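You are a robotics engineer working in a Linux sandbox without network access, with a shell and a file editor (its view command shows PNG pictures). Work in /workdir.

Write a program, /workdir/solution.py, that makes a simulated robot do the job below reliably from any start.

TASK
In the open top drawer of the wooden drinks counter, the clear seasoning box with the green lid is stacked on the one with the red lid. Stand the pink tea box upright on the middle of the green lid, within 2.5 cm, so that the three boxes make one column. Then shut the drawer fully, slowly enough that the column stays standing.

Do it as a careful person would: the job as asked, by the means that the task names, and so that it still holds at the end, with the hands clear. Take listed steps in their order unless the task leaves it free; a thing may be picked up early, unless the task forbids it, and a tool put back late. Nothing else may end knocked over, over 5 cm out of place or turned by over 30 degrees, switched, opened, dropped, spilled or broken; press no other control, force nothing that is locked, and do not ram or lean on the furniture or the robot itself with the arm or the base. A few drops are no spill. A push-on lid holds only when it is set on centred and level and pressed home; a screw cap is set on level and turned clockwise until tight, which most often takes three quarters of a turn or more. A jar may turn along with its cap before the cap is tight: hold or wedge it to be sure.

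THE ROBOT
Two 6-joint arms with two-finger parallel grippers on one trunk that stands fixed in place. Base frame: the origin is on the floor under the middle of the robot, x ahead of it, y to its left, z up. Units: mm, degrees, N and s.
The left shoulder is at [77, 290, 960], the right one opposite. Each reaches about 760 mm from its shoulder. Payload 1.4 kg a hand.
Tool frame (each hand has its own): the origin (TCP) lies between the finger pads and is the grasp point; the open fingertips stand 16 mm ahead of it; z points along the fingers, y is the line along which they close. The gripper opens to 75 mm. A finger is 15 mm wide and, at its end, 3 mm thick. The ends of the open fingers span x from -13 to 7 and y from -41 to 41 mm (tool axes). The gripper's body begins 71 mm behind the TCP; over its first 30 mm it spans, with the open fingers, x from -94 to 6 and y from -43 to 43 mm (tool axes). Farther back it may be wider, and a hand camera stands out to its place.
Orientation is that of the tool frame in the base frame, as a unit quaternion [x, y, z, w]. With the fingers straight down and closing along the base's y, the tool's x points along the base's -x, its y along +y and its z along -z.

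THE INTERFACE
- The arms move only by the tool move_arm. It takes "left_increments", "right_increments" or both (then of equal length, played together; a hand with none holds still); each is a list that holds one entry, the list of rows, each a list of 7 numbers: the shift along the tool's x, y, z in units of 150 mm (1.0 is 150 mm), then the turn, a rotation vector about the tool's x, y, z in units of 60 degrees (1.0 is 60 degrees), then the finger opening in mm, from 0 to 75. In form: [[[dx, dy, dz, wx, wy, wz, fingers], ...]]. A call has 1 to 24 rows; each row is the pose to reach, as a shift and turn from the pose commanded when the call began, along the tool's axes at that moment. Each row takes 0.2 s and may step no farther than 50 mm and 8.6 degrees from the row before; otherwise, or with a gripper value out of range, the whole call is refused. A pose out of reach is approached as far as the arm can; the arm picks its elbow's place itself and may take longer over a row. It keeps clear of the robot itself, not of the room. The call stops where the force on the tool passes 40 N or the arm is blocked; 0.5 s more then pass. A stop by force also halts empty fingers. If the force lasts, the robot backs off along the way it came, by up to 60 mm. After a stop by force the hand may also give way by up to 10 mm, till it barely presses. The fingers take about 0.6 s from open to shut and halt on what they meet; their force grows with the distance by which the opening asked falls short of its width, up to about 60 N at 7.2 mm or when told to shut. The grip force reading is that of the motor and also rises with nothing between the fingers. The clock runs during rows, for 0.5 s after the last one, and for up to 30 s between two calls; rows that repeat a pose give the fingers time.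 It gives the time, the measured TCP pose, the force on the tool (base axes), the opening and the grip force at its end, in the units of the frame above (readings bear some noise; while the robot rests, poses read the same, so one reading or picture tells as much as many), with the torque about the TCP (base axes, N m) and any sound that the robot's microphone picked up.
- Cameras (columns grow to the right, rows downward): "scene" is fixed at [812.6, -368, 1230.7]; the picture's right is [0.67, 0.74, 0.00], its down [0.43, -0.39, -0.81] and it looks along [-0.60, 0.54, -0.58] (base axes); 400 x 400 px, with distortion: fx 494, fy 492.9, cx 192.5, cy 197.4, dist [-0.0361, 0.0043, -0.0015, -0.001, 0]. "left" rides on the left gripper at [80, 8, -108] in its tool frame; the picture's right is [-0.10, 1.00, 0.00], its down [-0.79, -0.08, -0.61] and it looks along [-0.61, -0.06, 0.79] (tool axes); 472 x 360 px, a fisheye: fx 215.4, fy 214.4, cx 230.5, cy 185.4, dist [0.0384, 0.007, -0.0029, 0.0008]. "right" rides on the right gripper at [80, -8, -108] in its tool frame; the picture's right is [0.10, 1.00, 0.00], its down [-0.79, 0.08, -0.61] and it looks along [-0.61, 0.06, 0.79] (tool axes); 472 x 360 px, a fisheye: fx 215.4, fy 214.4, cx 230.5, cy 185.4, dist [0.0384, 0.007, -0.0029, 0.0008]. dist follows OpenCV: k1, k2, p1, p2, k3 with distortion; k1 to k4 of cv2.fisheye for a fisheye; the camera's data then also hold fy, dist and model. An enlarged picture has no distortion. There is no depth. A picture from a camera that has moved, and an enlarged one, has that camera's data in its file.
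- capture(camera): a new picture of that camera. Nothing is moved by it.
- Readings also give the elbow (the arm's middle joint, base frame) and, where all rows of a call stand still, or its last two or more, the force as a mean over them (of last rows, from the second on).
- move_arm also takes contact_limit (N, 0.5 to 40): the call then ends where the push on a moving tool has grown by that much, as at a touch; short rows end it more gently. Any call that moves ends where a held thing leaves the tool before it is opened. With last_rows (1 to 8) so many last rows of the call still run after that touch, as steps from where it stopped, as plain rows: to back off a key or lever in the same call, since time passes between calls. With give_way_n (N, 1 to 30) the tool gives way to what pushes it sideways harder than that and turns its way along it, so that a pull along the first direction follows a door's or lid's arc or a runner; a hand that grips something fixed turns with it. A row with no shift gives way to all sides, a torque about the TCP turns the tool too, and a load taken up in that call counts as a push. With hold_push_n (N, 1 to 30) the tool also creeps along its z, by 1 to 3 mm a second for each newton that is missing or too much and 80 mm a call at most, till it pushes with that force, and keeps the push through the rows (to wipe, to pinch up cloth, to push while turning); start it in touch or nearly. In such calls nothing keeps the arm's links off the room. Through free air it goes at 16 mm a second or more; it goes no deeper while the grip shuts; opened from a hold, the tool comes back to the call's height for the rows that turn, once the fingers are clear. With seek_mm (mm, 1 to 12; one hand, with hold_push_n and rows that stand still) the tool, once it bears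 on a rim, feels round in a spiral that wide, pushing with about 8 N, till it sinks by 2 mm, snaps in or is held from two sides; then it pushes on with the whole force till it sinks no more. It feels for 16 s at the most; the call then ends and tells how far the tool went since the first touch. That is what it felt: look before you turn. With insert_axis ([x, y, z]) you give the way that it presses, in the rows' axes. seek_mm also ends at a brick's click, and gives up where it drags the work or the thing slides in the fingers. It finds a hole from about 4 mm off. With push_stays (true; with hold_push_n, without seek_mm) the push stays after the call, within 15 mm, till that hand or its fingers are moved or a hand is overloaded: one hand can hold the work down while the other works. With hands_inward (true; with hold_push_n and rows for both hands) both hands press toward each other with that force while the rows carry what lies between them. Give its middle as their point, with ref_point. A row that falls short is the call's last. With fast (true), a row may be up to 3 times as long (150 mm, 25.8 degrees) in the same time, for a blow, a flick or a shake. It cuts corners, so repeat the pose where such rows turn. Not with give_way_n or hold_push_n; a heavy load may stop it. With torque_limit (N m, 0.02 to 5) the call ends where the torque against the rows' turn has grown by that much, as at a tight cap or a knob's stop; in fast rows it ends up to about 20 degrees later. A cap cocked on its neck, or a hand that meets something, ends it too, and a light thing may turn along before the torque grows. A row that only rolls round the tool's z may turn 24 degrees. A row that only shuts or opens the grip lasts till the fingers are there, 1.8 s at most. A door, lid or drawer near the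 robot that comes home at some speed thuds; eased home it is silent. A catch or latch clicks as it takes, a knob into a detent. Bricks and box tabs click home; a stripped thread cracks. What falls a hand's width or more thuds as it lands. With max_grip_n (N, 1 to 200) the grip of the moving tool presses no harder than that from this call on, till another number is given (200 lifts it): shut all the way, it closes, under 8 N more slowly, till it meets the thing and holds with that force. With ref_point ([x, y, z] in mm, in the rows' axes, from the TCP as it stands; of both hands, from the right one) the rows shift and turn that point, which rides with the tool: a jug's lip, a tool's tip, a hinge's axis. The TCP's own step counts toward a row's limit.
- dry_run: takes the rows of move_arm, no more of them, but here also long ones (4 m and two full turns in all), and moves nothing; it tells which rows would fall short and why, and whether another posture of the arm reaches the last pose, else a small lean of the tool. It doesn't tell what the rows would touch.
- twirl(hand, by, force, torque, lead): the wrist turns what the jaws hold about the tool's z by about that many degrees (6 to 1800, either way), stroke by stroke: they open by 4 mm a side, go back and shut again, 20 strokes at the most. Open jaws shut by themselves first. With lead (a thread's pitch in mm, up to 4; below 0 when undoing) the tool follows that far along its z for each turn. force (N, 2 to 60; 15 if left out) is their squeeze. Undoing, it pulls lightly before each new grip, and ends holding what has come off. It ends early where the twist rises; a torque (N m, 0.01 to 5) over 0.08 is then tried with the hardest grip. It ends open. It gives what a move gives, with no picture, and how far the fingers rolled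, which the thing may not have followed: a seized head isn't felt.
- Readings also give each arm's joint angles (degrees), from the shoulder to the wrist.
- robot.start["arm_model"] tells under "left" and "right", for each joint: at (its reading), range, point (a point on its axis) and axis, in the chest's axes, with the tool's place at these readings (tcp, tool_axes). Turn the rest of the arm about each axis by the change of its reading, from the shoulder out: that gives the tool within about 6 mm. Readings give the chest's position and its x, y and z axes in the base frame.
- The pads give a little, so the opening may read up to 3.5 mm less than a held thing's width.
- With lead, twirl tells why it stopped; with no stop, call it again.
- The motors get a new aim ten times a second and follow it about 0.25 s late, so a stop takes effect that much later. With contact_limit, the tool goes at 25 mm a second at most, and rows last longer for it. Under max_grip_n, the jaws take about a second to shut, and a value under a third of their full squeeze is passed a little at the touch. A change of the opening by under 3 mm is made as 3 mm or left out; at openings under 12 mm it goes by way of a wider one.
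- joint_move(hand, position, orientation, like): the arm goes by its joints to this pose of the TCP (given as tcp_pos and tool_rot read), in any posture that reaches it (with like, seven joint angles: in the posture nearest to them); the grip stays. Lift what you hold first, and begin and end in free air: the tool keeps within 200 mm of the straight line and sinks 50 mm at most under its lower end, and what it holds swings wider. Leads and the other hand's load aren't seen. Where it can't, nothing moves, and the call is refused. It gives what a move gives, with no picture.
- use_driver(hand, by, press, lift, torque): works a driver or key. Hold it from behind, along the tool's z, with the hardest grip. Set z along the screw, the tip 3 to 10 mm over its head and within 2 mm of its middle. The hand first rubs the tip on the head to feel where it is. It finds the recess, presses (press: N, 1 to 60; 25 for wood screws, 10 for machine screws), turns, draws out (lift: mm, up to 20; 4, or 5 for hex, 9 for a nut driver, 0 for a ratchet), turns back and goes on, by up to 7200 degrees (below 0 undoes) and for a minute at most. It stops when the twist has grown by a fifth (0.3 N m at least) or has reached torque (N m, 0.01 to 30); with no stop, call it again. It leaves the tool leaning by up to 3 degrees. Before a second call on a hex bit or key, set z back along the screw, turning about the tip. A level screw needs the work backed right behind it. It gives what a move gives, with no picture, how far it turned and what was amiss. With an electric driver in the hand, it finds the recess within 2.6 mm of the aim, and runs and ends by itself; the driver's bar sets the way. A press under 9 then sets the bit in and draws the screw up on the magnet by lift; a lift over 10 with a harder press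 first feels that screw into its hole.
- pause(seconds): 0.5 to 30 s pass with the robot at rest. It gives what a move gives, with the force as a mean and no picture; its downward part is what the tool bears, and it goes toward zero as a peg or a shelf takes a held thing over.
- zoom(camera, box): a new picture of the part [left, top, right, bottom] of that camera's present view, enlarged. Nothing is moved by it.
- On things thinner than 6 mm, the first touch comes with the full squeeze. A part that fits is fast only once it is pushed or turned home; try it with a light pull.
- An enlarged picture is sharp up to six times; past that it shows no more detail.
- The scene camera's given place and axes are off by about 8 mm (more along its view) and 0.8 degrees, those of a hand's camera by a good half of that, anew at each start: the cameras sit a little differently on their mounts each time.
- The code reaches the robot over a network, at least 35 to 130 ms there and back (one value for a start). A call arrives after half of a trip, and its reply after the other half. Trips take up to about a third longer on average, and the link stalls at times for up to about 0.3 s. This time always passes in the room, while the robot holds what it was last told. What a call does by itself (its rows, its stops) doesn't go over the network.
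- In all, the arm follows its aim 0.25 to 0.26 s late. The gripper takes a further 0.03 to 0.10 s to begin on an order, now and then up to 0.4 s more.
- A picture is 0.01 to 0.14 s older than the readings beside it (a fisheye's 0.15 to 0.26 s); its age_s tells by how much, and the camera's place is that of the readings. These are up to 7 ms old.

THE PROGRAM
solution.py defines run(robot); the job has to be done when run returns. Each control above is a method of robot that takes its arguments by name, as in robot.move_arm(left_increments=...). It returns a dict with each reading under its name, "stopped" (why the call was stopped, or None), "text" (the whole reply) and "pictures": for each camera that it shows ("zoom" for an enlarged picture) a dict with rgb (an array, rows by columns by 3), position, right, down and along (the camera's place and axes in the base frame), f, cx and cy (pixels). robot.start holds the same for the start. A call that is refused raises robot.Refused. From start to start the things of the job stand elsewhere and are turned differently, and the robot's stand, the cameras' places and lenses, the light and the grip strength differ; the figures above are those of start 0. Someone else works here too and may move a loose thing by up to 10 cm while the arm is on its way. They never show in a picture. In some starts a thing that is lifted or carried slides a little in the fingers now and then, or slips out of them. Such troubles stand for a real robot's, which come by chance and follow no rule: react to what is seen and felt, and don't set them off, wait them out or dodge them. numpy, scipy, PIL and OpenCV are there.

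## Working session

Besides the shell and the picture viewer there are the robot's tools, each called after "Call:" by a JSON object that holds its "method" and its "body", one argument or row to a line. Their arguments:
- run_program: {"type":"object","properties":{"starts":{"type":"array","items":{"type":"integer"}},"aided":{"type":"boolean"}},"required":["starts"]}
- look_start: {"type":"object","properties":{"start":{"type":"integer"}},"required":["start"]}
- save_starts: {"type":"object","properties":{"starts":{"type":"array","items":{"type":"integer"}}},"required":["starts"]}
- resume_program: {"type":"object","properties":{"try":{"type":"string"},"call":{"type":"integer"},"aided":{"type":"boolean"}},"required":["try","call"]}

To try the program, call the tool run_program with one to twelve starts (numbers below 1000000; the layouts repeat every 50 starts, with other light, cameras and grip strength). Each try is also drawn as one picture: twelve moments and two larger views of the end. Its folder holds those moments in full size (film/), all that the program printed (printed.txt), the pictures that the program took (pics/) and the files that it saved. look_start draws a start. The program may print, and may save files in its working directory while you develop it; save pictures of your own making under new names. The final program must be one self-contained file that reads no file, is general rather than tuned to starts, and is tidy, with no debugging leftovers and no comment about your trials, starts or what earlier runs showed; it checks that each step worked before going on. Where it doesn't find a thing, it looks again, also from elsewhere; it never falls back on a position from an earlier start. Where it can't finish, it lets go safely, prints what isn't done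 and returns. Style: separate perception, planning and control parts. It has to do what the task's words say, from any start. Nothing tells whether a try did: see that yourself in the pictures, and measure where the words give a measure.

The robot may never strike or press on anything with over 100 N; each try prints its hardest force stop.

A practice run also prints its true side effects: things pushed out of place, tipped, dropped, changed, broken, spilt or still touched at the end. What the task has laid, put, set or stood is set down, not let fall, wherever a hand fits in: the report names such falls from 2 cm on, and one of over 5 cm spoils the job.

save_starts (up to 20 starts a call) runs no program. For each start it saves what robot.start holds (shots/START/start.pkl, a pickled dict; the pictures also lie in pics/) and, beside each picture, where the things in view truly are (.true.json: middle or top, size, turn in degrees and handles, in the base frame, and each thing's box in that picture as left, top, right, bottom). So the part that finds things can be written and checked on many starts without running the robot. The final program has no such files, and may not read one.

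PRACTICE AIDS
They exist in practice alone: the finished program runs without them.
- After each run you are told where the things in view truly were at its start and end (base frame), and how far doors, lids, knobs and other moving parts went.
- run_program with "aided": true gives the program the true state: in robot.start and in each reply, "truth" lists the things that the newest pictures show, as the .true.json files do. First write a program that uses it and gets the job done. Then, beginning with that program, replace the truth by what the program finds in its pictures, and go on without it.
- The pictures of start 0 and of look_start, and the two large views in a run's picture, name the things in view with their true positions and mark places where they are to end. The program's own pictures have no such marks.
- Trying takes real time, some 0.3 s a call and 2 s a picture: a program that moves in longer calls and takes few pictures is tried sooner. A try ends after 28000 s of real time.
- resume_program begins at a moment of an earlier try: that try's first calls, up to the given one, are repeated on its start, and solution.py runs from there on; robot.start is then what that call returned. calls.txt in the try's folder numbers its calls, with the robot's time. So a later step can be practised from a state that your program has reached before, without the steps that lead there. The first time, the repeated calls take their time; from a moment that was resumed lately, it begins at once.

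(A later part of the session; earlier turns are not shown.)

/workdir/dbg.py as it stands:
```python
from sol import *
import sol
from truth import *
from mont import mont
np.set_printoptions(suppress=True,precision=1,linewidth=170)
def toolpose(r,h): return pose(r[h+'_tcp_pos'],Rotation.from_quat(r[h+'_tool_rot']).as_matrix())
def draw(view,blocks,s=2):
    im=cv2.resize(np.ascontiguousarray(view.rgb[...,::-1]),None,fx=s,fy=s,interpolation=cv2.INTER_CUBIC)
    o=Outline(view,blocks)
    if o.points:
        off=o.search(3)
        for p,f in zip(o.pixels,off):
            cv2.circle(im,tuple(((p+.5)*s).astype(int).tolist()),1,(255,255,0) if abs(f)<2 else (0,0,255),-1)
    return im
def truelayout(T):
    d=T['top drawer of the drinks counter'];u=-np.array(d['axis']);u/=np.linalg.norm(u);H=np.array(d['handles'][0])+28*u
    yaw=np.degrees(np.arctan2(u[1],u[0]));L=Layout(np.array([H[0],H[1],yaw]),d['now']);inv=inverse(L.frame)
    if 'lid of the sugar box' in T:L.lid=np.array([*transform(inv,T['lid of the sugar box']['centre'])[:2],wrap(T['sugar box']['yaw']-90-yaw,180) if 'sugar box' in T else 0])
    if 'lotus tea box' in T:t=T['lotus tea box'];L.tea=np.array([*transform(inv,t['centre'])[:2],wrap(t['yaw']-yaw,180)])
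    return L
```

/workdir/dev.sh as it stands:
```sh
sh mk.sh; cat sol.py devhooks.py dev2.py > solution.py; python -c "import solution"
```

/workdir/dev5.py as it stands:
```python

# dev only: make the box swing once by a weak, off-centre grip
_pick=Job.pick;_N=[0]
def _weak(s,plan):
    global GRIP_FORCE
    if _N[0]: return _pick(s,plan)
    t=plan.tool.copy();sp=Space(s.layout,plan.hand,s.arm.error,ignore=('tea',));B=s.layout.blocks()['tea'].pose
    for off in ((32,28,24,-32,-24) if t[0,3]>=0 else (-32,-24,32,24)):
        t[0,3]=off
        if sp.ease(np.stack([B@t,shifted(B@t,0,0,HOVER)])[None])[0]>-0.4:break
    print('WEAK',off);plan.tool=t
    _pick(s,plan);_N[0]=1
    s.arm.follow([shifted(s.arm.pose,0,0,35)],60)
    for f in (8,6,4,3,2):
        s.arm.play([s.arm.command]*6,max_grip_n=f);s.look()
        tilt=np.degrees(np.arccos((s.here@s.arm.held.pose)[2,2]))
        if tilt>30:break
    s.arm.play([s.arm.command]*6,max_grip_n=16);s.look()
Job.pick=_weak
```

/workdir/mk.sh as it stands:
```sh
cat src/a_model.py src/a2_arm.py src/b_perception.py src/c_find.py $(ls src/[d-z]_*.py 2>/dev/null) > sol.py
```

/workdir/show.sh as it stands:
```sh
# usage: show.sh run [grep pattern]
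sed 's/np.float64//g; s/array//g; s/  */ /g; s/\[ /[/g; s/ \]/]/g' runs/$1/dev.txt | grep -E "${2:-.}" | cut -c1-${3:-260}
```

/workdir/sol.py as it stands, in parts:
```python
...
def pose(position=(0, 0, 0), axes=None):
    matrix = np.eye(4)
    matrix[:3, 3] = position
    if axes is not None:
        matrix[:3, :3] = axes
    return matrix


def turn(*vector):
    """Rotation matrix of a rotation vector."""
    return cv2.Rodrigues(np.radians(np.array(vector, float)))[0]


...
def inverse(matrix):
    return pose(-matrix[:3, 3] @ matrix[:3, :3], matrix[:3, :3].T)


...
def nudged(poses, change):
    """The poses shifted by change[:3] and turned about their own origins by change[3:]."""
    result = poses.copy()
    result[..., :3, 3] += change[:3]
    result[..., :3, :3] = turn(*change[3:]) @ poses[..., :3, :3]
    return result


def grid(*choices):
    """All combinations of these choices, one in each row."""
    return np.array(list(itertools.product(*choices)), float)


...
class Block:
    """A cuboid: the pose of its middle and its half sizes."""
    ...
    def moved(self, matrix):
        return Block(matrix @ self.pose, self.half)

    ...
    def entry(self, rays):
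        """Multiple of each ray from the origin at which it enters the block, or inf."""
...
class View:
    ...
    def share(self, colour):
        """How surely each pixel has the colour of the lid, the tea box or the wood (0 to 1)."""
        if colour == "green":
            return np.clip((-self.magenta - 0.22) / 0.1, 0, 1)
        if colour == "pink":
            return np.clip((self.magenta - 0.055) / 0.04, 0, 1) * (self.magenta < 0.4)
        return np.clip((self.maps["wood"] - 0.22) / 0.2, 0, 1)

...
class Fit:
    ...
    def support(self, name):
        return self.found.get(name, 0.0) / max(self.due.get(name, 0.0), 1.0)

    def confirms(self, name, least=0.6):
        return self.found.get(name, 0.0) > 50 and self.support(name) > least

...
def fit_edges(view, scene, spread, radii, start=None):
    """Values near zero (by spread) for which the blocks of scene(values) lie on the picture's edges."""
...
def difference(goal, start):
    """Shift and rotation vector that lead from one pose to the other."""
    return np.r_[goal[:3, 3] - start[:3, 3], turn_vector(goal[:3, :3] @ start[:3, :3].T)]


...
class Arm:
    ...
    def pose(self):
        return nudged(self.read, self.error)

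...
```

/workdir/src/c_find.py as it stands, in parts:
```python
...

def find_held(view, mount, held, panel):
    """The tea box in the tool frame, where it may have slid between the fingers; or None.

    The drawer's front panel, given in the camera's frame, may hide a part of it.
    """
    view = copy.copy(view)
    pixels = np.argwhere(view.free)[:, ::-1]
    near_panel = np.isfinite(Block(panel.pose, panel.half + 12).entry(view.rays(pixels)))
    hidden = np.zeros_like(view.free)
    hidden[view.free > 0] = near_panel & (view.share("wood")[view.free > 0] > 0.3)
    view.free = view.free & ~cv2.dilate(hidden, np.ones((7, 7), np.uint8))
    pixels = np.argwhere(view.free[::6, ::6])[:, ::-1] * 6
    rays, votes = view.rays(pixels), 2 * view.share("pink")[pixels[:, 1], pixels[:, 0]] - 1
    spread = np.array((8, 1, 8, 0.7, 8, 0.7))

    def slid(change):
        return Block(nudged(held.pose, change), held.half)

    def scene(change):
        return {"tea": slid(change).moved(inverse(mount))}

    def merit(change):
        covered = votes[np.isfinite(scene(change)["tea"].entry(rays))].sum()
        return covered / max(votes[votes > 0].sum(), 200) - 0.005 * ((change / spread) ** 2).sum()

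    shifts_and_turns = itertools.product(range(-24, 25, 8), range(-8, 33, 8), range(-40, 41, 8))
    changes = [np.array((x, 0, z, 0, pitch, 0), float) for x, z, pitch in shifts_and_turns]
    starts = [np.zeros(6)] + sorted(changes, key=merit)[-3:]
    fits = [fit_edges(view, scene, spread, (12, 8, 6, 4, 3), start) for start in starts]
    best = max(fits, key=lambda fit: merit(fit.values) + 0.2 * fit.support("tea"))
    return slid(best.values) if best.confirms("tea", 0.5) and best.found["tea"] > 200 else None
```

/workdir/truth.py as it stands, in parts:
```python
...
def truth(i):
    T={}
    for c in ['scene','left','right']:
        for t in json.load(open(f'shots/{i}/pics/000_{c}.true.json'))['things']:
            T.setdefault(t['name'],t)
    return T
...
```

View /workdir/m.png

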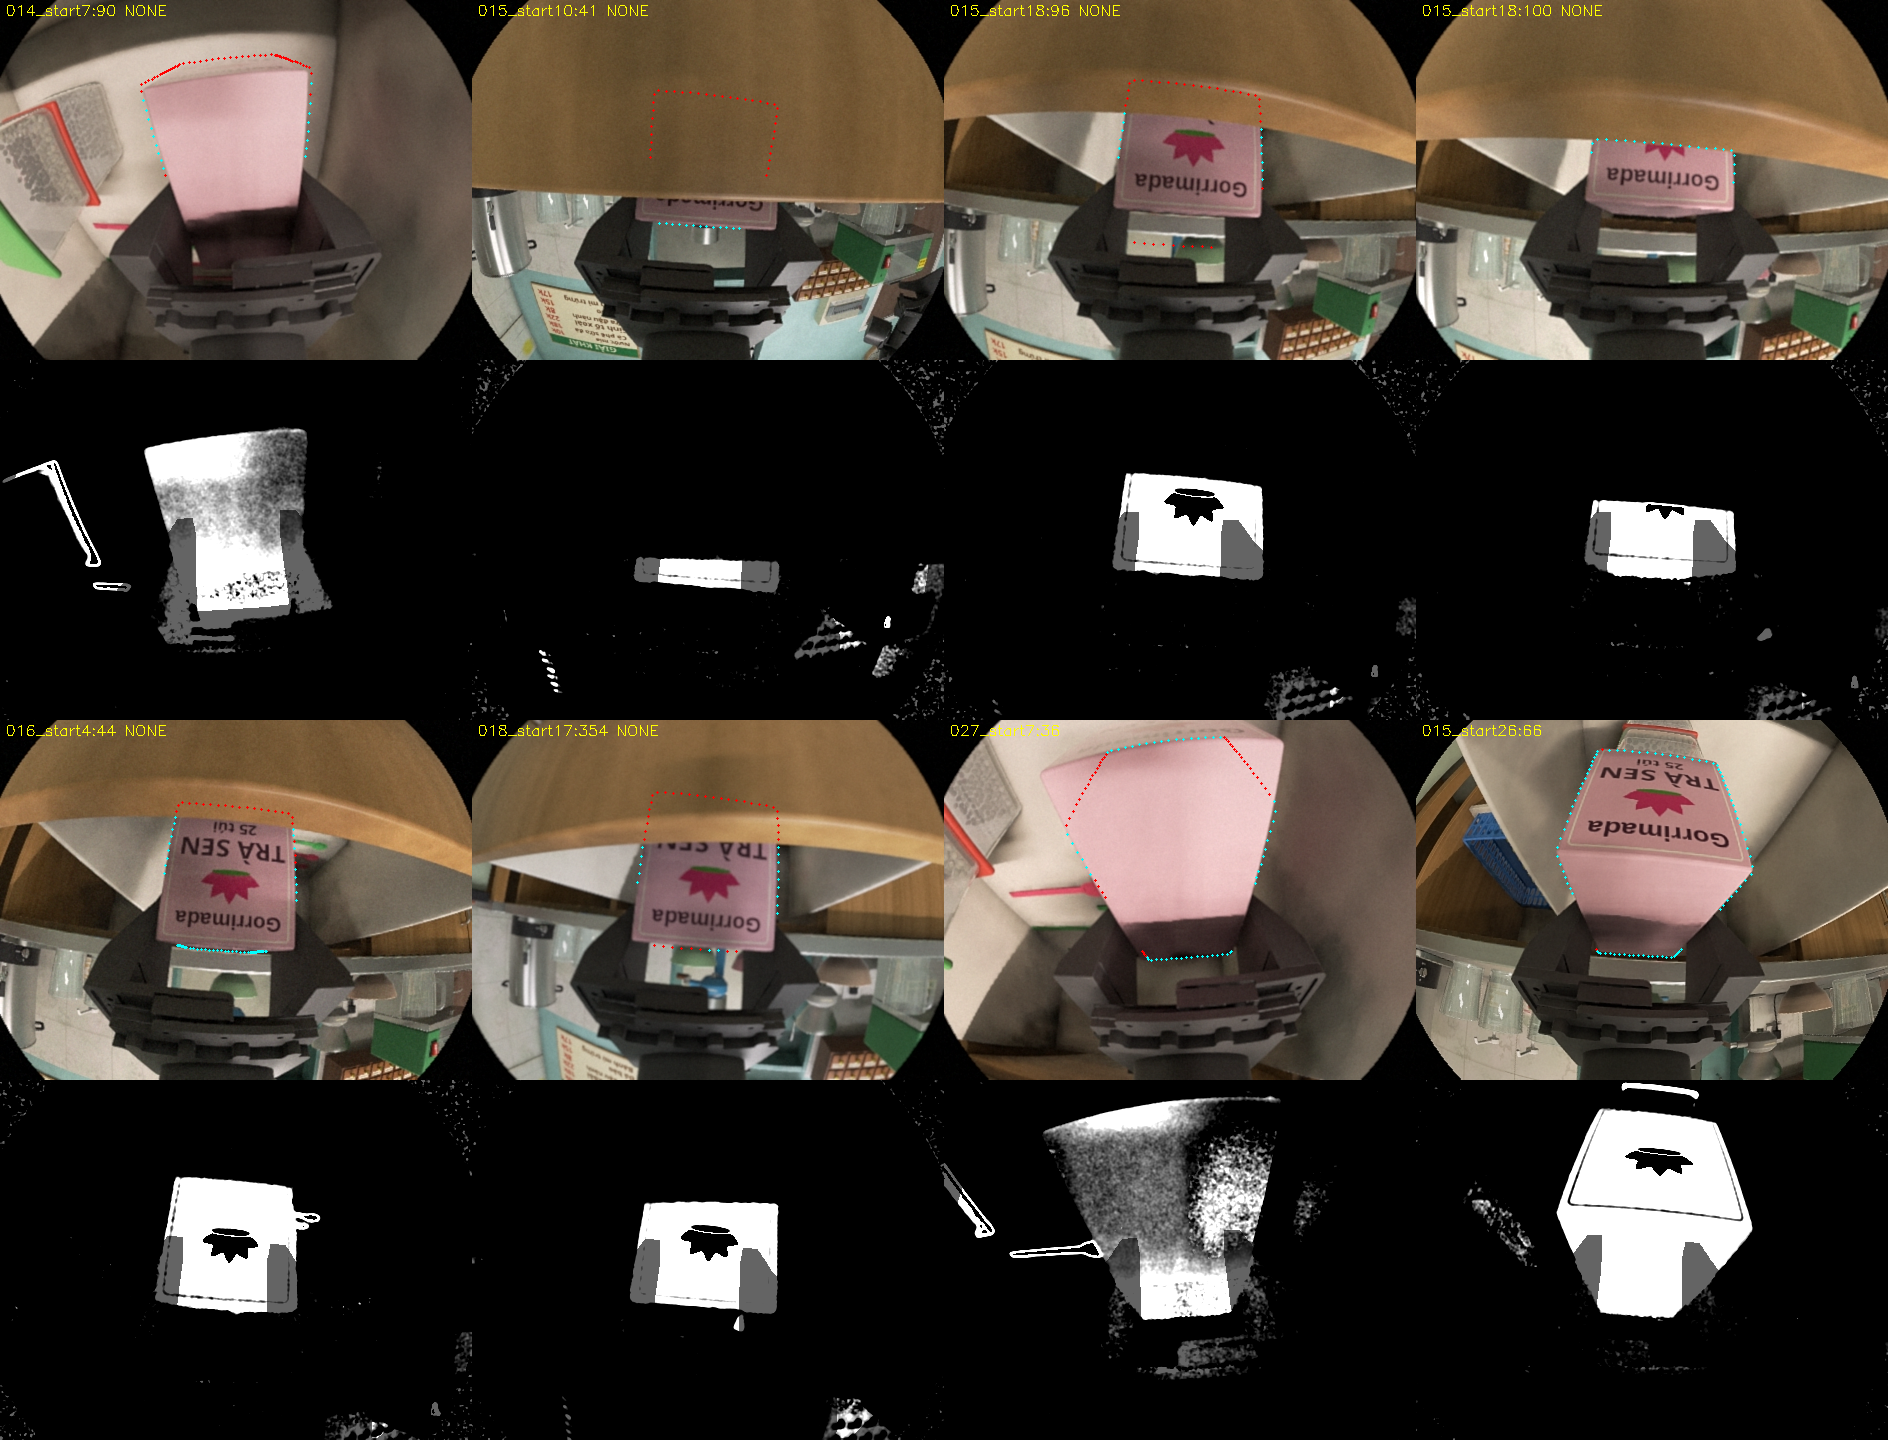

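```bash
cd /workdir; cp src/c_find.py /tmp/c_find_old.py; python - <<'E'
s=open('src/c_find.py').read()
i=s.index('def find_held(')
s=s[:i]+'''def find_held(view, mount, held, panel):
    """The tea box in the tool frame, where it may have slid or swung between the fingers; or None.

    The drawer's front panel, given in the camera's frame, may hide a part of it.
    """
    view = copy.copy(view)
    pixels = np.argwhere(view.free)[:, ::-1]
    near_panel = np.isfinite(Block(panel.pose, panel.half + 12).entry(view.rays(pixels)))
    hidden = np.zeros_like(view.free)
    hidden[view.free > 0] = near_panel & (view.share("wood")[view.free > 0] > 0.3)
    view.free = view.free & ~cv2.dilate(hidden, np.ones((7, 7), np.uint8))
    rows, columns = np.argwhere(view.free[::6, ::6]).T * 6
    rays, spread = view.rays(np.c_[columns, rows]), np.array((8, 1, 8, 0.7, 8, 0.7))

    def covers(box):
        return np.isfinite(box.moved(inverse(mount)).entry(rays))

    view.magenta = view.magenta - np.clip(np.median(view.magenta[rows, columns][~covers(held)]), -0.04, 0)
    votes = 2 * view.share("pink")[rows, columns] - 1

    def merit(box):
        oddness = np.minimum((difference(box.pose, held.pose) / spread) ** 2, 12).sum()
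        return votes[covers(box)].sum() / max(votes[votes > 0].sum(), 200) - 0.005 * oddness

    def fitted(guess):
        def slid(change):
            return Block(nudged(guess.pose, change), held.half)

        fit = fit_edges(view, lambda change: {"tea": slid(change).moved(inverse(mount))}, spread, (12, 8, 6, 4, 3))
        return slid(fit.values), fit

    guesses = [held.moved(pose((x, 0, z), turn(0, swing, 0)))
               for x, z, swing in grid(range(-24, 25, 8), range(-8, 33, 8), range(-104, 105, 8))]
    box, fit = max(map(fitted, [held] + sorted(guesses, key=merit)[-4:]),
                   key=lambda found: merit(found[0]) + 0.2 * found[1].support("tea"))
    return box if fit.confirms("tea", 0.5) and fit.found["tea"] > 200 else None
'''
open('src/c_find.py','w').write(s)
E
sh mk.sh; OMP_NUM_THREADS=1 python e5.py h_new.pkl
```

```text
263 none 8 med 2.7 p90 4.5 >10: 7 tilt>6 3 time 0.41
014_start7 90 NONE [ 1.6  0.5 -0.4] 0 vs 0
014_start7 113 NONE [ 3.3 -0.2  0.2] 1 vs 0
014_start7 115 NONE [-1.4  0.  -0. ] 2 vs 0
015_start10 41 NONE [10.4 -1.3 20.7] 10 vs 18
015_start18 96 NONE [ -8.2   4.2 -11.4] 1 vs 0
015_start18 98 NONE [-21.7   5.9 -21. ] 6 vs 2
015_start18 100 NONE [-28.3   6.3 -24.5] 11 vs 2
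015_start26 66  [11.5 -0.1 -4.5] 1 vs 0
018_start17 354 NONE [-2.6  5.2  6.4] 1 vs 1
026_start8 73  [12.2 -0.3 -8.3] 52 vs 76
```

```bash
cd /workdir; sed -i 's/(32,28,24,-32,-24) if t\[0,3\]>=0 else (-32,-24,32,24)/(36,32,-36,-32,28,-28) if t[0,3]>=0 else (-36,-32,36,32,28,-28)/' dev5.py; sh dev.sh; cat dev5.py >> solution.py; python - <<'E'
from dbg import *
for i in range(35):
    L=truelayout(truth(i));print(i,[int(a) for a in L.drawer.round()],L.tea[:2].round(),end=' | ')
E
```

```text
0 [381, -107, 45] [211. 127.] | 1 [381, -37, 45] [158.  71.] | 2 [381, -107, 45] [104. 136.] | 3 [381, -107, 45] [ 85. 120.] | 4 [381, -37, 45] [225. 112.] | 5 [381, -107, 45] [92. 54.] | 6 [381, -37, 45] [129. 126.] | 7 [345, -1, 45] [170. 103.] | 8 [345, -1, 45] [174. 107.] | 9 [381, -107, 45] [219. 132.] | 10 [451, -107, 45] [174.  42.] | 11 [451, -107, 45] [177. 110.] | 12 [345, -72, 45] [178.  70.] | 13 [381, -37, 45] [195.  74.] | 14 [381, -107, 45] [186. 113.] | 15 [345, -1, 45] [203.  70.] | 16 [381, -107, 45] [203. 110.] | 17 [393, -45, 0] [202. 126.] | 18 [451, -107, 45] [160.  21.] | 19 [381, -107, 45] [217.  69.] | 20 [381, -37, 45] [160.  79.] | 21 [381, -107, 45] [95. 38.] | 22 [345, -72, 45] [174.   4.] | 23 [381, -107, 45] [101.  16.] | 24 [381, -107, 45] [140.  95.] | 25 [343, 5, 0] [182. 118.] | 26 [416, -72, 45] [117.  40.] | 27 [416, -72, 45] [107.  28.] | 28 [416, -72, 45] [165.  62.] | 29 [381, -107, 45] [195.  87.] | 30 [345, -1, 45] [174.  62.] | 31 [381, -107, 45] [173. 116.] | 32 [381, -37, 45] [169. 134.] | 33 [451, -107, 45] [154. 107.] | 34 [381, -107, 45] [130.   5.] | 
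```

Call:
{"method": "run_program", "body": {
  "starts": [7,30,21],
  "aided": true
}}

```text
start 7: the program ran to its end; ended at 280 s after 141 calls; force stops 0; side effects: none; picture: runs/028_start7/film.png
truly, at the start (base frame, mm): lotus tea box middle [392.0, 192.0, 611.0], turned -135.0 degrees; lid of the sugar box middle [491.0, 39.0, 714.0], turned to -0.0 degrees (shut 0.0, open 110.0); top drawer of the drinks counter middle [479.0, 132.0, 647.0], slid to 300.0 (shut 0.0, open 391.0); sugar box middle [488.0, 35.0, 678.0], turned 135.0 degrees; bowl of soybeans middle [424.0, 467.0, 868.0], turned 135.0 degrees; lid of the salt box middle [491.0, 39.0, 642.0], turned to -0.0 degrees (shut 0.0, open 110.0); salt box middle [488.0, 35.0, 606.0], turned 135.0 degrees; juice jug middle [291.0, 560.0, 898.0], turned -135.0 degrees
truly, at the end (base frame, mm): lotus tea box middle [703.0, 248.0, 755.0], turned -135.0 degrees; lid of the sugar box middle [703.0, 250.0, 714.0], turned to -0.0 degrees (shut 0.0, open 110.0); top drawer of the drinks counter middle [691.0, 344.0, 647.0], slid to -0.0 (shut 0.0, open 391.0); bowl of soybeans middle [424.0, 467.0, 868.0], turned 135.0 degrees; juice jug middle [291.0, 560.0, 898.0], turned -135.0 degrees
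truly, parts that move: lid of the sugar box turns from 0 (shut) to 110 (open) degrees: -0 at the start, -0 to -0 on the way, -0 at the end; top drawer of the drinks counter slides from 0 (shut) to 391 (open) mm: 300 at the start, -0 to 300 on the way, -0 at the end; lid of the salt box turns from 0 (shut) to 110 (open) degrees: -0 at the start, -0 to -0 on the way, -0 at the end; second door of the drinks counter turns from 0 (shut) to 110 (open) degrees: 0 at the start, 0 to 0 on the way, 0 at the end; second drawer of the drinks counter slides from 0 (shut) to 391 (open) mm: 0 at the start, 0 to 0 on the way, 0 at the end; motor switch of the cane press turns from -12 (shut) to 12 (open) degrees: -12 at the start, -12 to -12 on the way, -12 at the end
Trying again: the tea box has been moved.
Trying again: the place for the tea box is out of reach with this grasp.

start 30: the program ran to its end; ended at 269 s after 138 calls; force stops 0; side effects: none; picture: runs/028_start30/film.png
truly, at the start (base frame, mm): lotus tea box middle [424.0, 165.0, 611.0], turned -135.0 degrees; lid of the sugar box middle [491.0, 39.0, 714.0], turned to -0.0 degrees (shut 0.0, open 110.0); top drawer of the drinks counter middle [479.0, 132.0, 647.0], slid to 300.0 (shut 0.0, open 391.0); dessert bowl middle [500.0, 288.0, 866.0], turned 135.0 degrees; dessert bowl middle [595.0, 192.0, 866.0], turned 135.0 degrees; bowl of soybeans middle [424.0, 467.0, 868.0], turned 135.0 degrees; sugar box middle [488.0, 35.0, 678.0], turned 135.0 degrees; lid of the salt box middle [491.0, 39.0, 642.0], turned to -0.0 degrees (shut 0.0, open 110.0); juice jug middle [291.0, 560.0, 898.0], turned -135.0 degrees; salt box middle [488.0, 35.0, 606.0], turned 135.0 degrees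; dessert spoon middle [537.0, 269.0, 575.0], turned 135.0 degrees; dessert spoon middle [591.0, 151.0, 575.0], turned 135.0 degrees; dessert spoon middle [570.0, 307.0, 575.0], turned 135.0 degrees
truly, at the end (base frame, mm): lotus tea box middle [705.0, 248.0, 755.0], turned -135.0 degrees; lid of the sugar box middle [703.0, 250.0, 714.0], turned to -0.0 degrees (shut 0.0, open 110.0); top drawer of the drinks counter middle [691.0, 344.0, 647.0], slid to -0.0 (shut 0.0, open 391.0); bowl of soybeans middle [424.0, 467.0, 868.0], turned 135.0 degrees; juice jug middle [291.0, 560.0, 898.0], turned -135.0 degrees; dessert bowl middle [500.0, 288.0, 866.0], turned 135.0 degrees; dessert bowl middle [595.0, 192.0, 866.0], turned 135.0 degrees
truly, parts that move: lid of the sugar box turns from 0 (shut) to 110 (open) degrees: -0 at the start, -0 to -0 on the way, -0 at the end; top drawer of the drinks counter slides from 0 (shut) to 391 (open) mm: 300 at the start, -0 to 300 on the way, -0 at the end; lid of the salt box turns from 0 (shut) to 110 (open) degrees: -0 at the start, -0 to -0 on the way, -0 at the end; second door of the drinks counter turns from 0 (shut) to 110 (open) degrees: 0 at the start, 0 to 0 on the way, 0 at the end; second drawer of the drinks counter slides from 0 (shut) to 391 (open) mm: 0 at the start, 0 to 0 on the way, 0 at the end; motor switch of the cane press turns from -12 (shut) to 12 (open) degrees: -12 at the start, -12 to -12 on the way, -12 at the end
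Trying again: the tea box has been moved.
Trying again: the place for the tea box is out of reach with this grasp.

start 21: the program ran to its end; ended at 435 s after 205 calls; force stops 0; side effects: none; picture: runs/028_start21/film.png
truly, at the start (base frame, mm): lotus tea box middle [421.0, -13.0, 611.0], turned -135.0 degrees; lid of the sugar box middle [526.0, -68.0, 714.0], turned to -0.0 degrees (shut 0.0, open 110.0); top drawer of the drinks counter middle [514.0, 26.0, 647.0], slid to 300.0 (shut 0.0, open 391.0); bowl of soybeans middle [460.0, 361.0, 868.0], turned 135.0 degrees; juice jug middle [326.0, 454.0, 898.0], turned -135.0 degrees; sugar box middle [523.0, -71.0, 678.0], turned 135.0 degrees; lid of the salt box middle [526.0, -68.0, 642.0], turned to -0.0 degrees (shut 0.0, open 110.0)
truly, at the end (base frame, mm): lotus tea box middle [528.0, -68.0, 755.0], turned -134.0 degrees; lid of the sugar box middle [527.0, -67.0, 714.0], turned to -0.0 degrees (shut 0.0, open 110.0); top drawer of the drinks counter middle [514.0, 26.0, 647.0], slid to 299.8 (shut 0.0, open 391.0); juice jug middle [326.0, 454.0, 898.0], turned -135.0 degrees; bowl of soybeans middle [460.0, 361.0, 868.0], turned 135.0 degrees
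truly, parts that move: lid of the sugar box turns from 0 (shut) to 110 (open) degrees: -0 at the start, -0 to -0 on the way, -0 at the end; top drawer of the drinks counter slides from 0 (shut) to 391 (open) mm: 300 at the start, 299.8 to 300 on the way, 299.8 at the end; lid of the salt box turns from 0 (shut) to 110 (open) degrees: -0 at the start, -0 to -0 on the way, -0 at the end; second door of the drinks counter turns from 0 (shut) to 110 (open) degrees: 0 at the start, 0 to 0 on the way, 0 at the end; motor switch of the cane press turns from -12 (shut) to 12 (open) degrees: -12 at the start, -12 to -12 on the way, -12 at the end; front roller of the cane press turns from 0 (shut) to 360 (open) degrees: -0 at the start, -0 to -0 on the way, -0 at the end
Trying again: the place for the tea box is out of reach with this grasp.
Trying again: the tea box has been moved.
Not done: standing the tea box on the green lid, shutting the drawer (the tea box did not come to stand on the
```

```bash
cd /workdir; sh show.sh 028_start21 "WEAK|HELD|Try|PLAN|Not|err .* pa.* wo0.[56]" 330 | sed 's/err.*op[0-9]*//; s/pa[01].*(.HELD/HELD/'
```

```text
PLAN left m-0.5 z [-0.9 -3.3 -9.4] x [-9.7 2.6 0.] p [23.5 17.8 39.7] shift [24.1 6.5 0.] 6.0s
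LOOK #5 ok d30  tea [93.7 36.8 0.4] 574.0 TRUE (([95.6, 38.2, 611.]), 0, 0) pa0.94/465 le0.94/346 ri0.60/365 wo0.57/277 li1.00/220 te0.95/248 
PLAN left m-0.4 z [-3.5 -2.5 -9.] x [-9. 3.4 2.6] p [-4.6 18.9 40.9] shift [13. 7.5 0.] 5.5s
LOOK #21 ok d14  tea [105.9 44.2 1.7] 574.0 TRUE (([109.8, 45.3, 611.]), 1, 0) pa0.98/453 le0.93/357 ri0.59/363 wo0.56/273 li1.00/221 te0.96/246 
PLAN left m0.1 z [-0.9 -3.3 -9.4] x [-9.7 2.6 0.] p [23.5 17.8 39.7] shift [15. 0. 0.] 6.4s
LOOK #38 ok d14  tea [130.1 41.6 2.8] 574.0 TRUE (([129.6, 42.4, 611.]), 3, 0) pa0.93/129 le1.00/359 ri0.56/349 wo0.60/288 li1.00/228 te0.99/238 
PLAN left m1.0 z [0. -3.4 -9.4] x [-10. 0. 0.] p [13. 19.2 39.7] shift [15. 0. 0.] 5.9s
LOOK #56 ok d14  tea [142.8 39. 3.8] 574.0 TRUE (([143.7, 39.6, 611.]), 4, 0) pa0.93/152 le1.00/360 ri0.60/346 wo0.60/294 li1.00/226 te0.94/233 
PLAN right m0.0 z [3.1 0. -9.5] x [-9.5 0. -3.1] p [24. 0. 11.5] shift None 0.7s
LOOK #59 ok d30  tea [142.3 38.2 3.8] 574.0 TRUE (([143.7, 39.6, 611.]), 4, 0) pa0.90/231 le0.95/328 ri0.94/307 wo0.57/271 li1.00/225 te0.99/237 
PLAN left m1.0 z [0.5 -3.6 -9.3] x [-9.7 2.1 -1.3] p [2.2 16.9 40.5] shift [24.1 6.5 0.] 5.0s
LOOK #62 ok d18  tea [146.7 39.3 3.7] 574.0 TRUE (([143.7, 39.6, 611.]), 4, 0) pa0.94/445 le0.95/350 ri0.58/360 wo0.57/281 li1.00/218 te0.82/224 
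PLAN right m0.0 z [3.6 0. -9.3] x [-9.3 0. -3.6] p [24. 0. 11.5] shift None 0.7s
LOOK #65 ok d18  tea [142.4 37.8 4.] 574.0 TRUE (([143.7, 39.6, 611.]), 4, 0) pa0.82/549 le0.96/295 ri0.97/338 wo0.53/260 li1.00/220 te0.99/230 
PLAN left m1.0 z [0.5 -3.6 -9.3] x [-9.7 2.1 -1.3] p [2.2 16.9 40.5] shift [24.1 6.5 0.] 4.8s
LOOK #68 ok d18  tea [147.4 39.4 3.9] 574.0 TRUE (([143.7, 39.6, 611.]), 4, 0) pa0.93/451 le0.95/347 ri0.57/360 wo0.56/280 li1.00/218 te0.82/224 
PLAN right m-0.0 z [3.6 0. -9.3] x [-9.3 0. -3.6] p [24. 0. 11.5] shift None 0.8s
LOOK #71 ok d18  tea [142.8 37.9 4.1] 574.0 TRUE (([143.7, 39.6, 611.]), 4, 0) pa0.83/614 le0.94/290 ri0.97/338 wo0.54/255 li1.00/220 te0.98/231 
PLAN left m1.0 z [0.5 -3.6 -9.3] x [-9.7 2.1 -1.3] p [2.2 16.9 40.5] shift [24.1 6.5 0.] 4.9s
LOOK #74 ok d18  tea [147.1 39.4 3.6] 574.0 TRUE (([143.7, 39.6, 611.]), 4, 0) pa0.90/456 le0.95/347 ri0.58/359 wo0.57/280 li1.00/217 te0.82/224 
PLAN right m-0.0 z [3.6 0. -9.3] x [-9.3 0. -3.6] p [24. 0. 11.5] shift None 0.7s
LOOK #77 ok d18  tea [142.4 37.8 4.2] 574.0 TRUE (([143.7, 39.6, 611.]), 4, 0) pa0.83/570 le0.95/292 ri0.95/337 wo0.54/260 li1.00/219 te0.99/229 
PLAN left m1.0 z [0.5 -3.6 -9.3] x [-9.7 2.1 -1.3] p [2.2 16.9 40.5] shift [24.1 6.5 0.] 5.1s
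LOOK #80 ok d18  tea [141.4 39. 3.6] 574.0 TRUE (([143.7, 39.6, 611.]), 4, 0) pa0.93/451 le0.95/348 ri0.58/360 wo0.57/283 li1.00/218 te0.84/226 
PLAN left m1.2 z [0.5 -3.6 -9.3] x [-9.7 2.1 -1.3] p [2.2 16.9 40.5] shift [24.1 6.5 0.] 5.0s
LOOK #102 ok d15  tea [168.8 44.5 5.9] 574.0 TRUE (([169.9, 44.5, 611.]), 6, 0) pa0.84/707 le0.94/332 ri0.59/342 wo0.58/263 li1.00/218 te0.98/221 
PLAN right m0.6 z [4.1 0. -9.1] x [-9.1 0. -4.1] p [8. 0. 11.5] shift None 0.8s
LOOK #105 ok d18  tea [169.7 43.8 6.3] 574.0 TRUE (([169.9, 44.5, 611.]), 6, 0) pa0.82/617 le0.95/293 ri0.96/336 wo0.54/258 li1.00/219 te1.00/228 
PLAN right m0.8 z [4.1 0. -9.1] x [-9.1 0. -4.1] p [8. 0. 11.5] shift None 0.8s
WEAK 32
LOOK #116 FAIL d7  tea None 574.0 TRUE (([170.6, 45.3, 647.]), 6, 0) li0.76/125 ('HELD', ([22.7, 0.4, -3.2]), 'box', ([173.9, 44.2, 646.2]), ([0.4, 0.5, 4.3]))
LOOK #119 ok d8  tea None 574.0 TRUE (([167.8, 45.3, 675.]), 6, 0) wo1.00/41 li0.97/165 ('HELD', ([22.7, 0.5, -3.4]), 'box', ([168.6, 45.7, 673.8]), ([0.2, 1. , 4.7]))
LOOK #121 ok d3  tea None 574.0 TRUE (([182.6, 47.4, 649.]), 7, 63) wo1.00/40 li0.94/168 ('HELD', ([18.7, -0.5, 26.8]), 'box', ([181.5, 46.2, 647.3]), ([2.6, -62.5, 4.9]))
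LOOK #123 ok d3  tea None 574.0 TRUE (([181.2, 47.4, 650.]), 7, 63) wo1.00/42 li0.97/167 ('HELD', ([18.2, -0.5, 27.6]), 'box', ([180.7, 46.7, 648.5]), ([2.6, -61.7, 5.1]))
Trying again: the place for the tea box is out of reach with this grasp.
LOOK #125 ok d3  tea None 574.0 TRUE (([181.2, 47.4, 650.]), 7, 63) wo1.00/42 li0.97/167 ('HELD', ([18.2, -0.5, 27.5]), 'box', ([180.8, 46.5, 648.6]), ([2.6, -61.9, 5.1]))
LOOK #127 ok d5  tea None 574.0 TRUE (([148. , 59.4, 674.]), 16, 56) wo1.00/60 li1.00/187 ('HELD', ([18. , -0.3, 26.9]), 'box', ([148.6, 59.5, 673.3]), ([7.6, -55.7, 14.2]))
LOOK #137 ok d18  tea [199.1 76.2 17.6] 574.0 TRUE (([198.2, 75.7, 611.]), 17, 0) pa0.80/530 le0.95/289 ri0.97/329 wo0.54/248 li1.00/225 te0.93/224 
PLAN right m0.8 z [4.5 0. -8.9] x [-8.9 0. -4.5] p [-8. 0. 11.5] shift None 0.8s
Trying again: the tea box has been moved.
LOOK #143 ok d11  tea [125.8 69.3 17.] 574.0 TRUE (([126., 70., 611.]), 17, 0) pa0.82/566 le0.95/289 ri0.97/326 wo0.54/243 li1.00/226 te0.98/240 
PLAN left m0.1 z [1.4 1.9 -9.7] x [-9.9 0.3 -1.4] p [17.7 -18.5 46.9] shift [24.1 6.5 0.] 5.1s
LOOK #146 ok d18  tea [123.9 70.1 16.7] 574.0 TRUE (([126., 70., 611.]), 17, 0) pa0.94/452 le0.96/351 ri0.57/360 wo0.58/279 li1.00/217 te1.00/232 
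PLAN left m0.3 z [1.4 1.9 -9.7] x [-9.9 0.3 -1.4] p [17.7 -18.5 46.9] shift [24.1 6.5 0.] 5.2s
LOOK #162 ok d14  tea [148.9 79.8 14.8] 574.0 TRUE (([152.2, 79.2, 611.]), 14, 0) pa0.95/301 le0.95/353 ri0.56/344 wo0.57/285 li1.00/223 te0.86/227 
PLAN left m0.9 z [1.4 1.9 -9.7] x [-9.9 0.3 -1.4] p [4.7 -18.5 46.9] shift [14.5 3.9 0.] 5.1s
LOOK #177 ok d14  tea [167.5 84.7 14.1] 574.0 TRUE (([167.8, 84.9, 611.]), 13, 0) pa1.00/58 le0.98/361 ri0.57/327 wo0.62/301 li1.00/231 te0.97/241 
PLAN right m-0.2 z [4.1 0. -9.1] x [-9.1 0. -4.1] p [0. 0. 11.5] shift None 1.0s
LOOK #180 ok d18  tea [168. 84.4 13.3] 574.0 TRUE (([167.8, 84.9, 611.]), 13, 0) pa0.83/582 le0.95/296 ri0.96/340 wo0.56/261 li1.00/219 te1.00/227 
PLAN right m0.1 z [4.1 0. -9.1] x [-9.1 0. -4.1] p [0. 0. 11.5] shift None 1.0s
LOOK #191 FAIL d7  tea None 574.0 TRUE (([162.8, 85.6, 641.]), 13, 0) li1.00/9 ('HELD', ([6. , 0.1, 12.4]), 'box', ([164.8, 82.9, 640.5]), ([0.1, 0.4, 12.5]))
LOOK #193 ok d8  tea None 574.0 TRUE (([164.9, 83.4, 683.]), 9, 1) wo1.00/79 li0.96/107 ('HELD', ([6.1, 0.1, 12.3]), 'box', ([165.8, 82. , 680.5]), ([-0.2, 1.3, 8.2]))
LOOK #195 ok d7  tea None 574.0 TRUE (([130.3, 85.6, 783.]), 1, 1) le1.00/311 ri0.49/127 wo1.00/138 li1.00/230 ('HELD', ([6.1, 0.4, 11.7]), 'box', ([130.4, 85.5, 780.8]), ([0.5, -0.1, 0.6]))
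LOOK #197 ok d10  tea None 574.0 TRUE (([126.7, -79.2, 788.]), 0, 1) le1.00/174 ri1.00/339 wo0.96/174 ('HELD', ([5.8, -0. , 11.5]), 'box', ([129.4, -78.5, 786.9]), ([-1.3, -0.1, -1.1]))
Not done: standing the tea box on the green lid, shutting the drawer (the tea box did not come to stand on the lid).
```

```bash
cd /workdir; sh show.sh 028_start7 . 330 | sed -n '/WEAK/,$p' | sed -n '/Trying again: the place/,/PLAN/p' | sed 's/err.*op[0-9]*//' 
```

```text
Trying again: the place for the tea box is out of reach with this grasp.
LOOK #66 ok d3  tea None 574.0 TRUE (([167.1, 85.6, 647.]), -9, 49) wo1.00/30 li0.98/159 ('HELD', ([25.5, 0.1, 34.3]), 'box', ([166.1, 88.5, 647.9]), ([-3. , -49. , -8.7]))
 #67 t140.7 left rows 5 d [10.3 -38. -22.9] at [427.6, 150.5, 707.8] F [-3.2, 2.1, -0.4] gap 64.0 12.9 
LOOK #68 ok d5  tea None 574.0 TRUE (([143.7, 45.3, 674.]), 1, 39) le1.00/114 ri0.48/84 wo1.00/34 li1.00/314 ('HELD', ([23.8, -0.1, 33.6]), 'box', ([146.2, 45.6, 672.4]), ([-0.8, -40.3, 0.1]))
 #69 t142.6 left rows 4 d [6.2 3.7 13.7] at [422.8, 149.5, 695.8] F [-0.3, 2.1, -0.3] gap 64.0 12.5 
 #70 t143.7 left rows 3 d [-0.1 -3.4 6.9] at [421.4, 148.5, 686.7] F [-4.6, 1.1, 0.6] gap 64.0 12.4 
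 #71 t144.8 left rows 3 d [-1.8 -3.5 7.1] at [426.6, 146.9, 680.7] F [-2.6, 1.2, 0.6] gap 64.0 12.7 
 #72 t146.0 left rows 3 d [0.9 1.3 7.] at [426.8, 146.7, 678.1] F [-3.0, 1.0, 2.6] gap 64.0 12.7 
 #73 t147.1 left rows 3 d [0.9 1.5 7.] at [428.9, 147.8, 675.9] F [-1.3, 0.3, 3.9] gap 63.7 12.2 
 #74 t151.1 left rows 17 d [-47.6 11.4 58.5] at [457.4, 188.2, 617.5] F [-3.2, 0.2, 1.6] gap 64.0 12.3 
 #75 t152.5 left rows 4 d [0.8 -3.5 -3.7] at [454.6, 188.4, 616.0] F [-1.3, 0.4, -0.3] gap 63.7 12.4 
 #76 t154.4 left rows 6 d [0. 0. 0.] at [456.0, 188.5, 616.0] F [1.0, 0.3, -1.8] gap 74.9 0.0 {'max_grip_n': 16.0} 
 #77 t156.6 left rows 8 d [3.8 3.4 -68.3] at [437.7, 169.9, 674.5] F [3.2, -1.3, -2.8] gap 74.9 0.1 
 #78 t159.8 left rows 11 d [-12.9 -21.2 -214.6] at [417.3, 105.5, 880.6] F [-1.2, 1.1, -1.7] gap 74.9 0.0 
LOOK #79 ok d18  tea [175.6 51.4 1.1] 574.0 TRUE (([176.2, 52.3, 611.]), 0, 0) pa0.87/261 le0.99/357 ri0.58/358 wo0.59/268 li1.00/230 te0.97/224 
PLAN left m0.9 z [3.1 0. -9.5] x [-9.5 0. -3.1] p [0. 0. 11.5] shift None 0.8s
```

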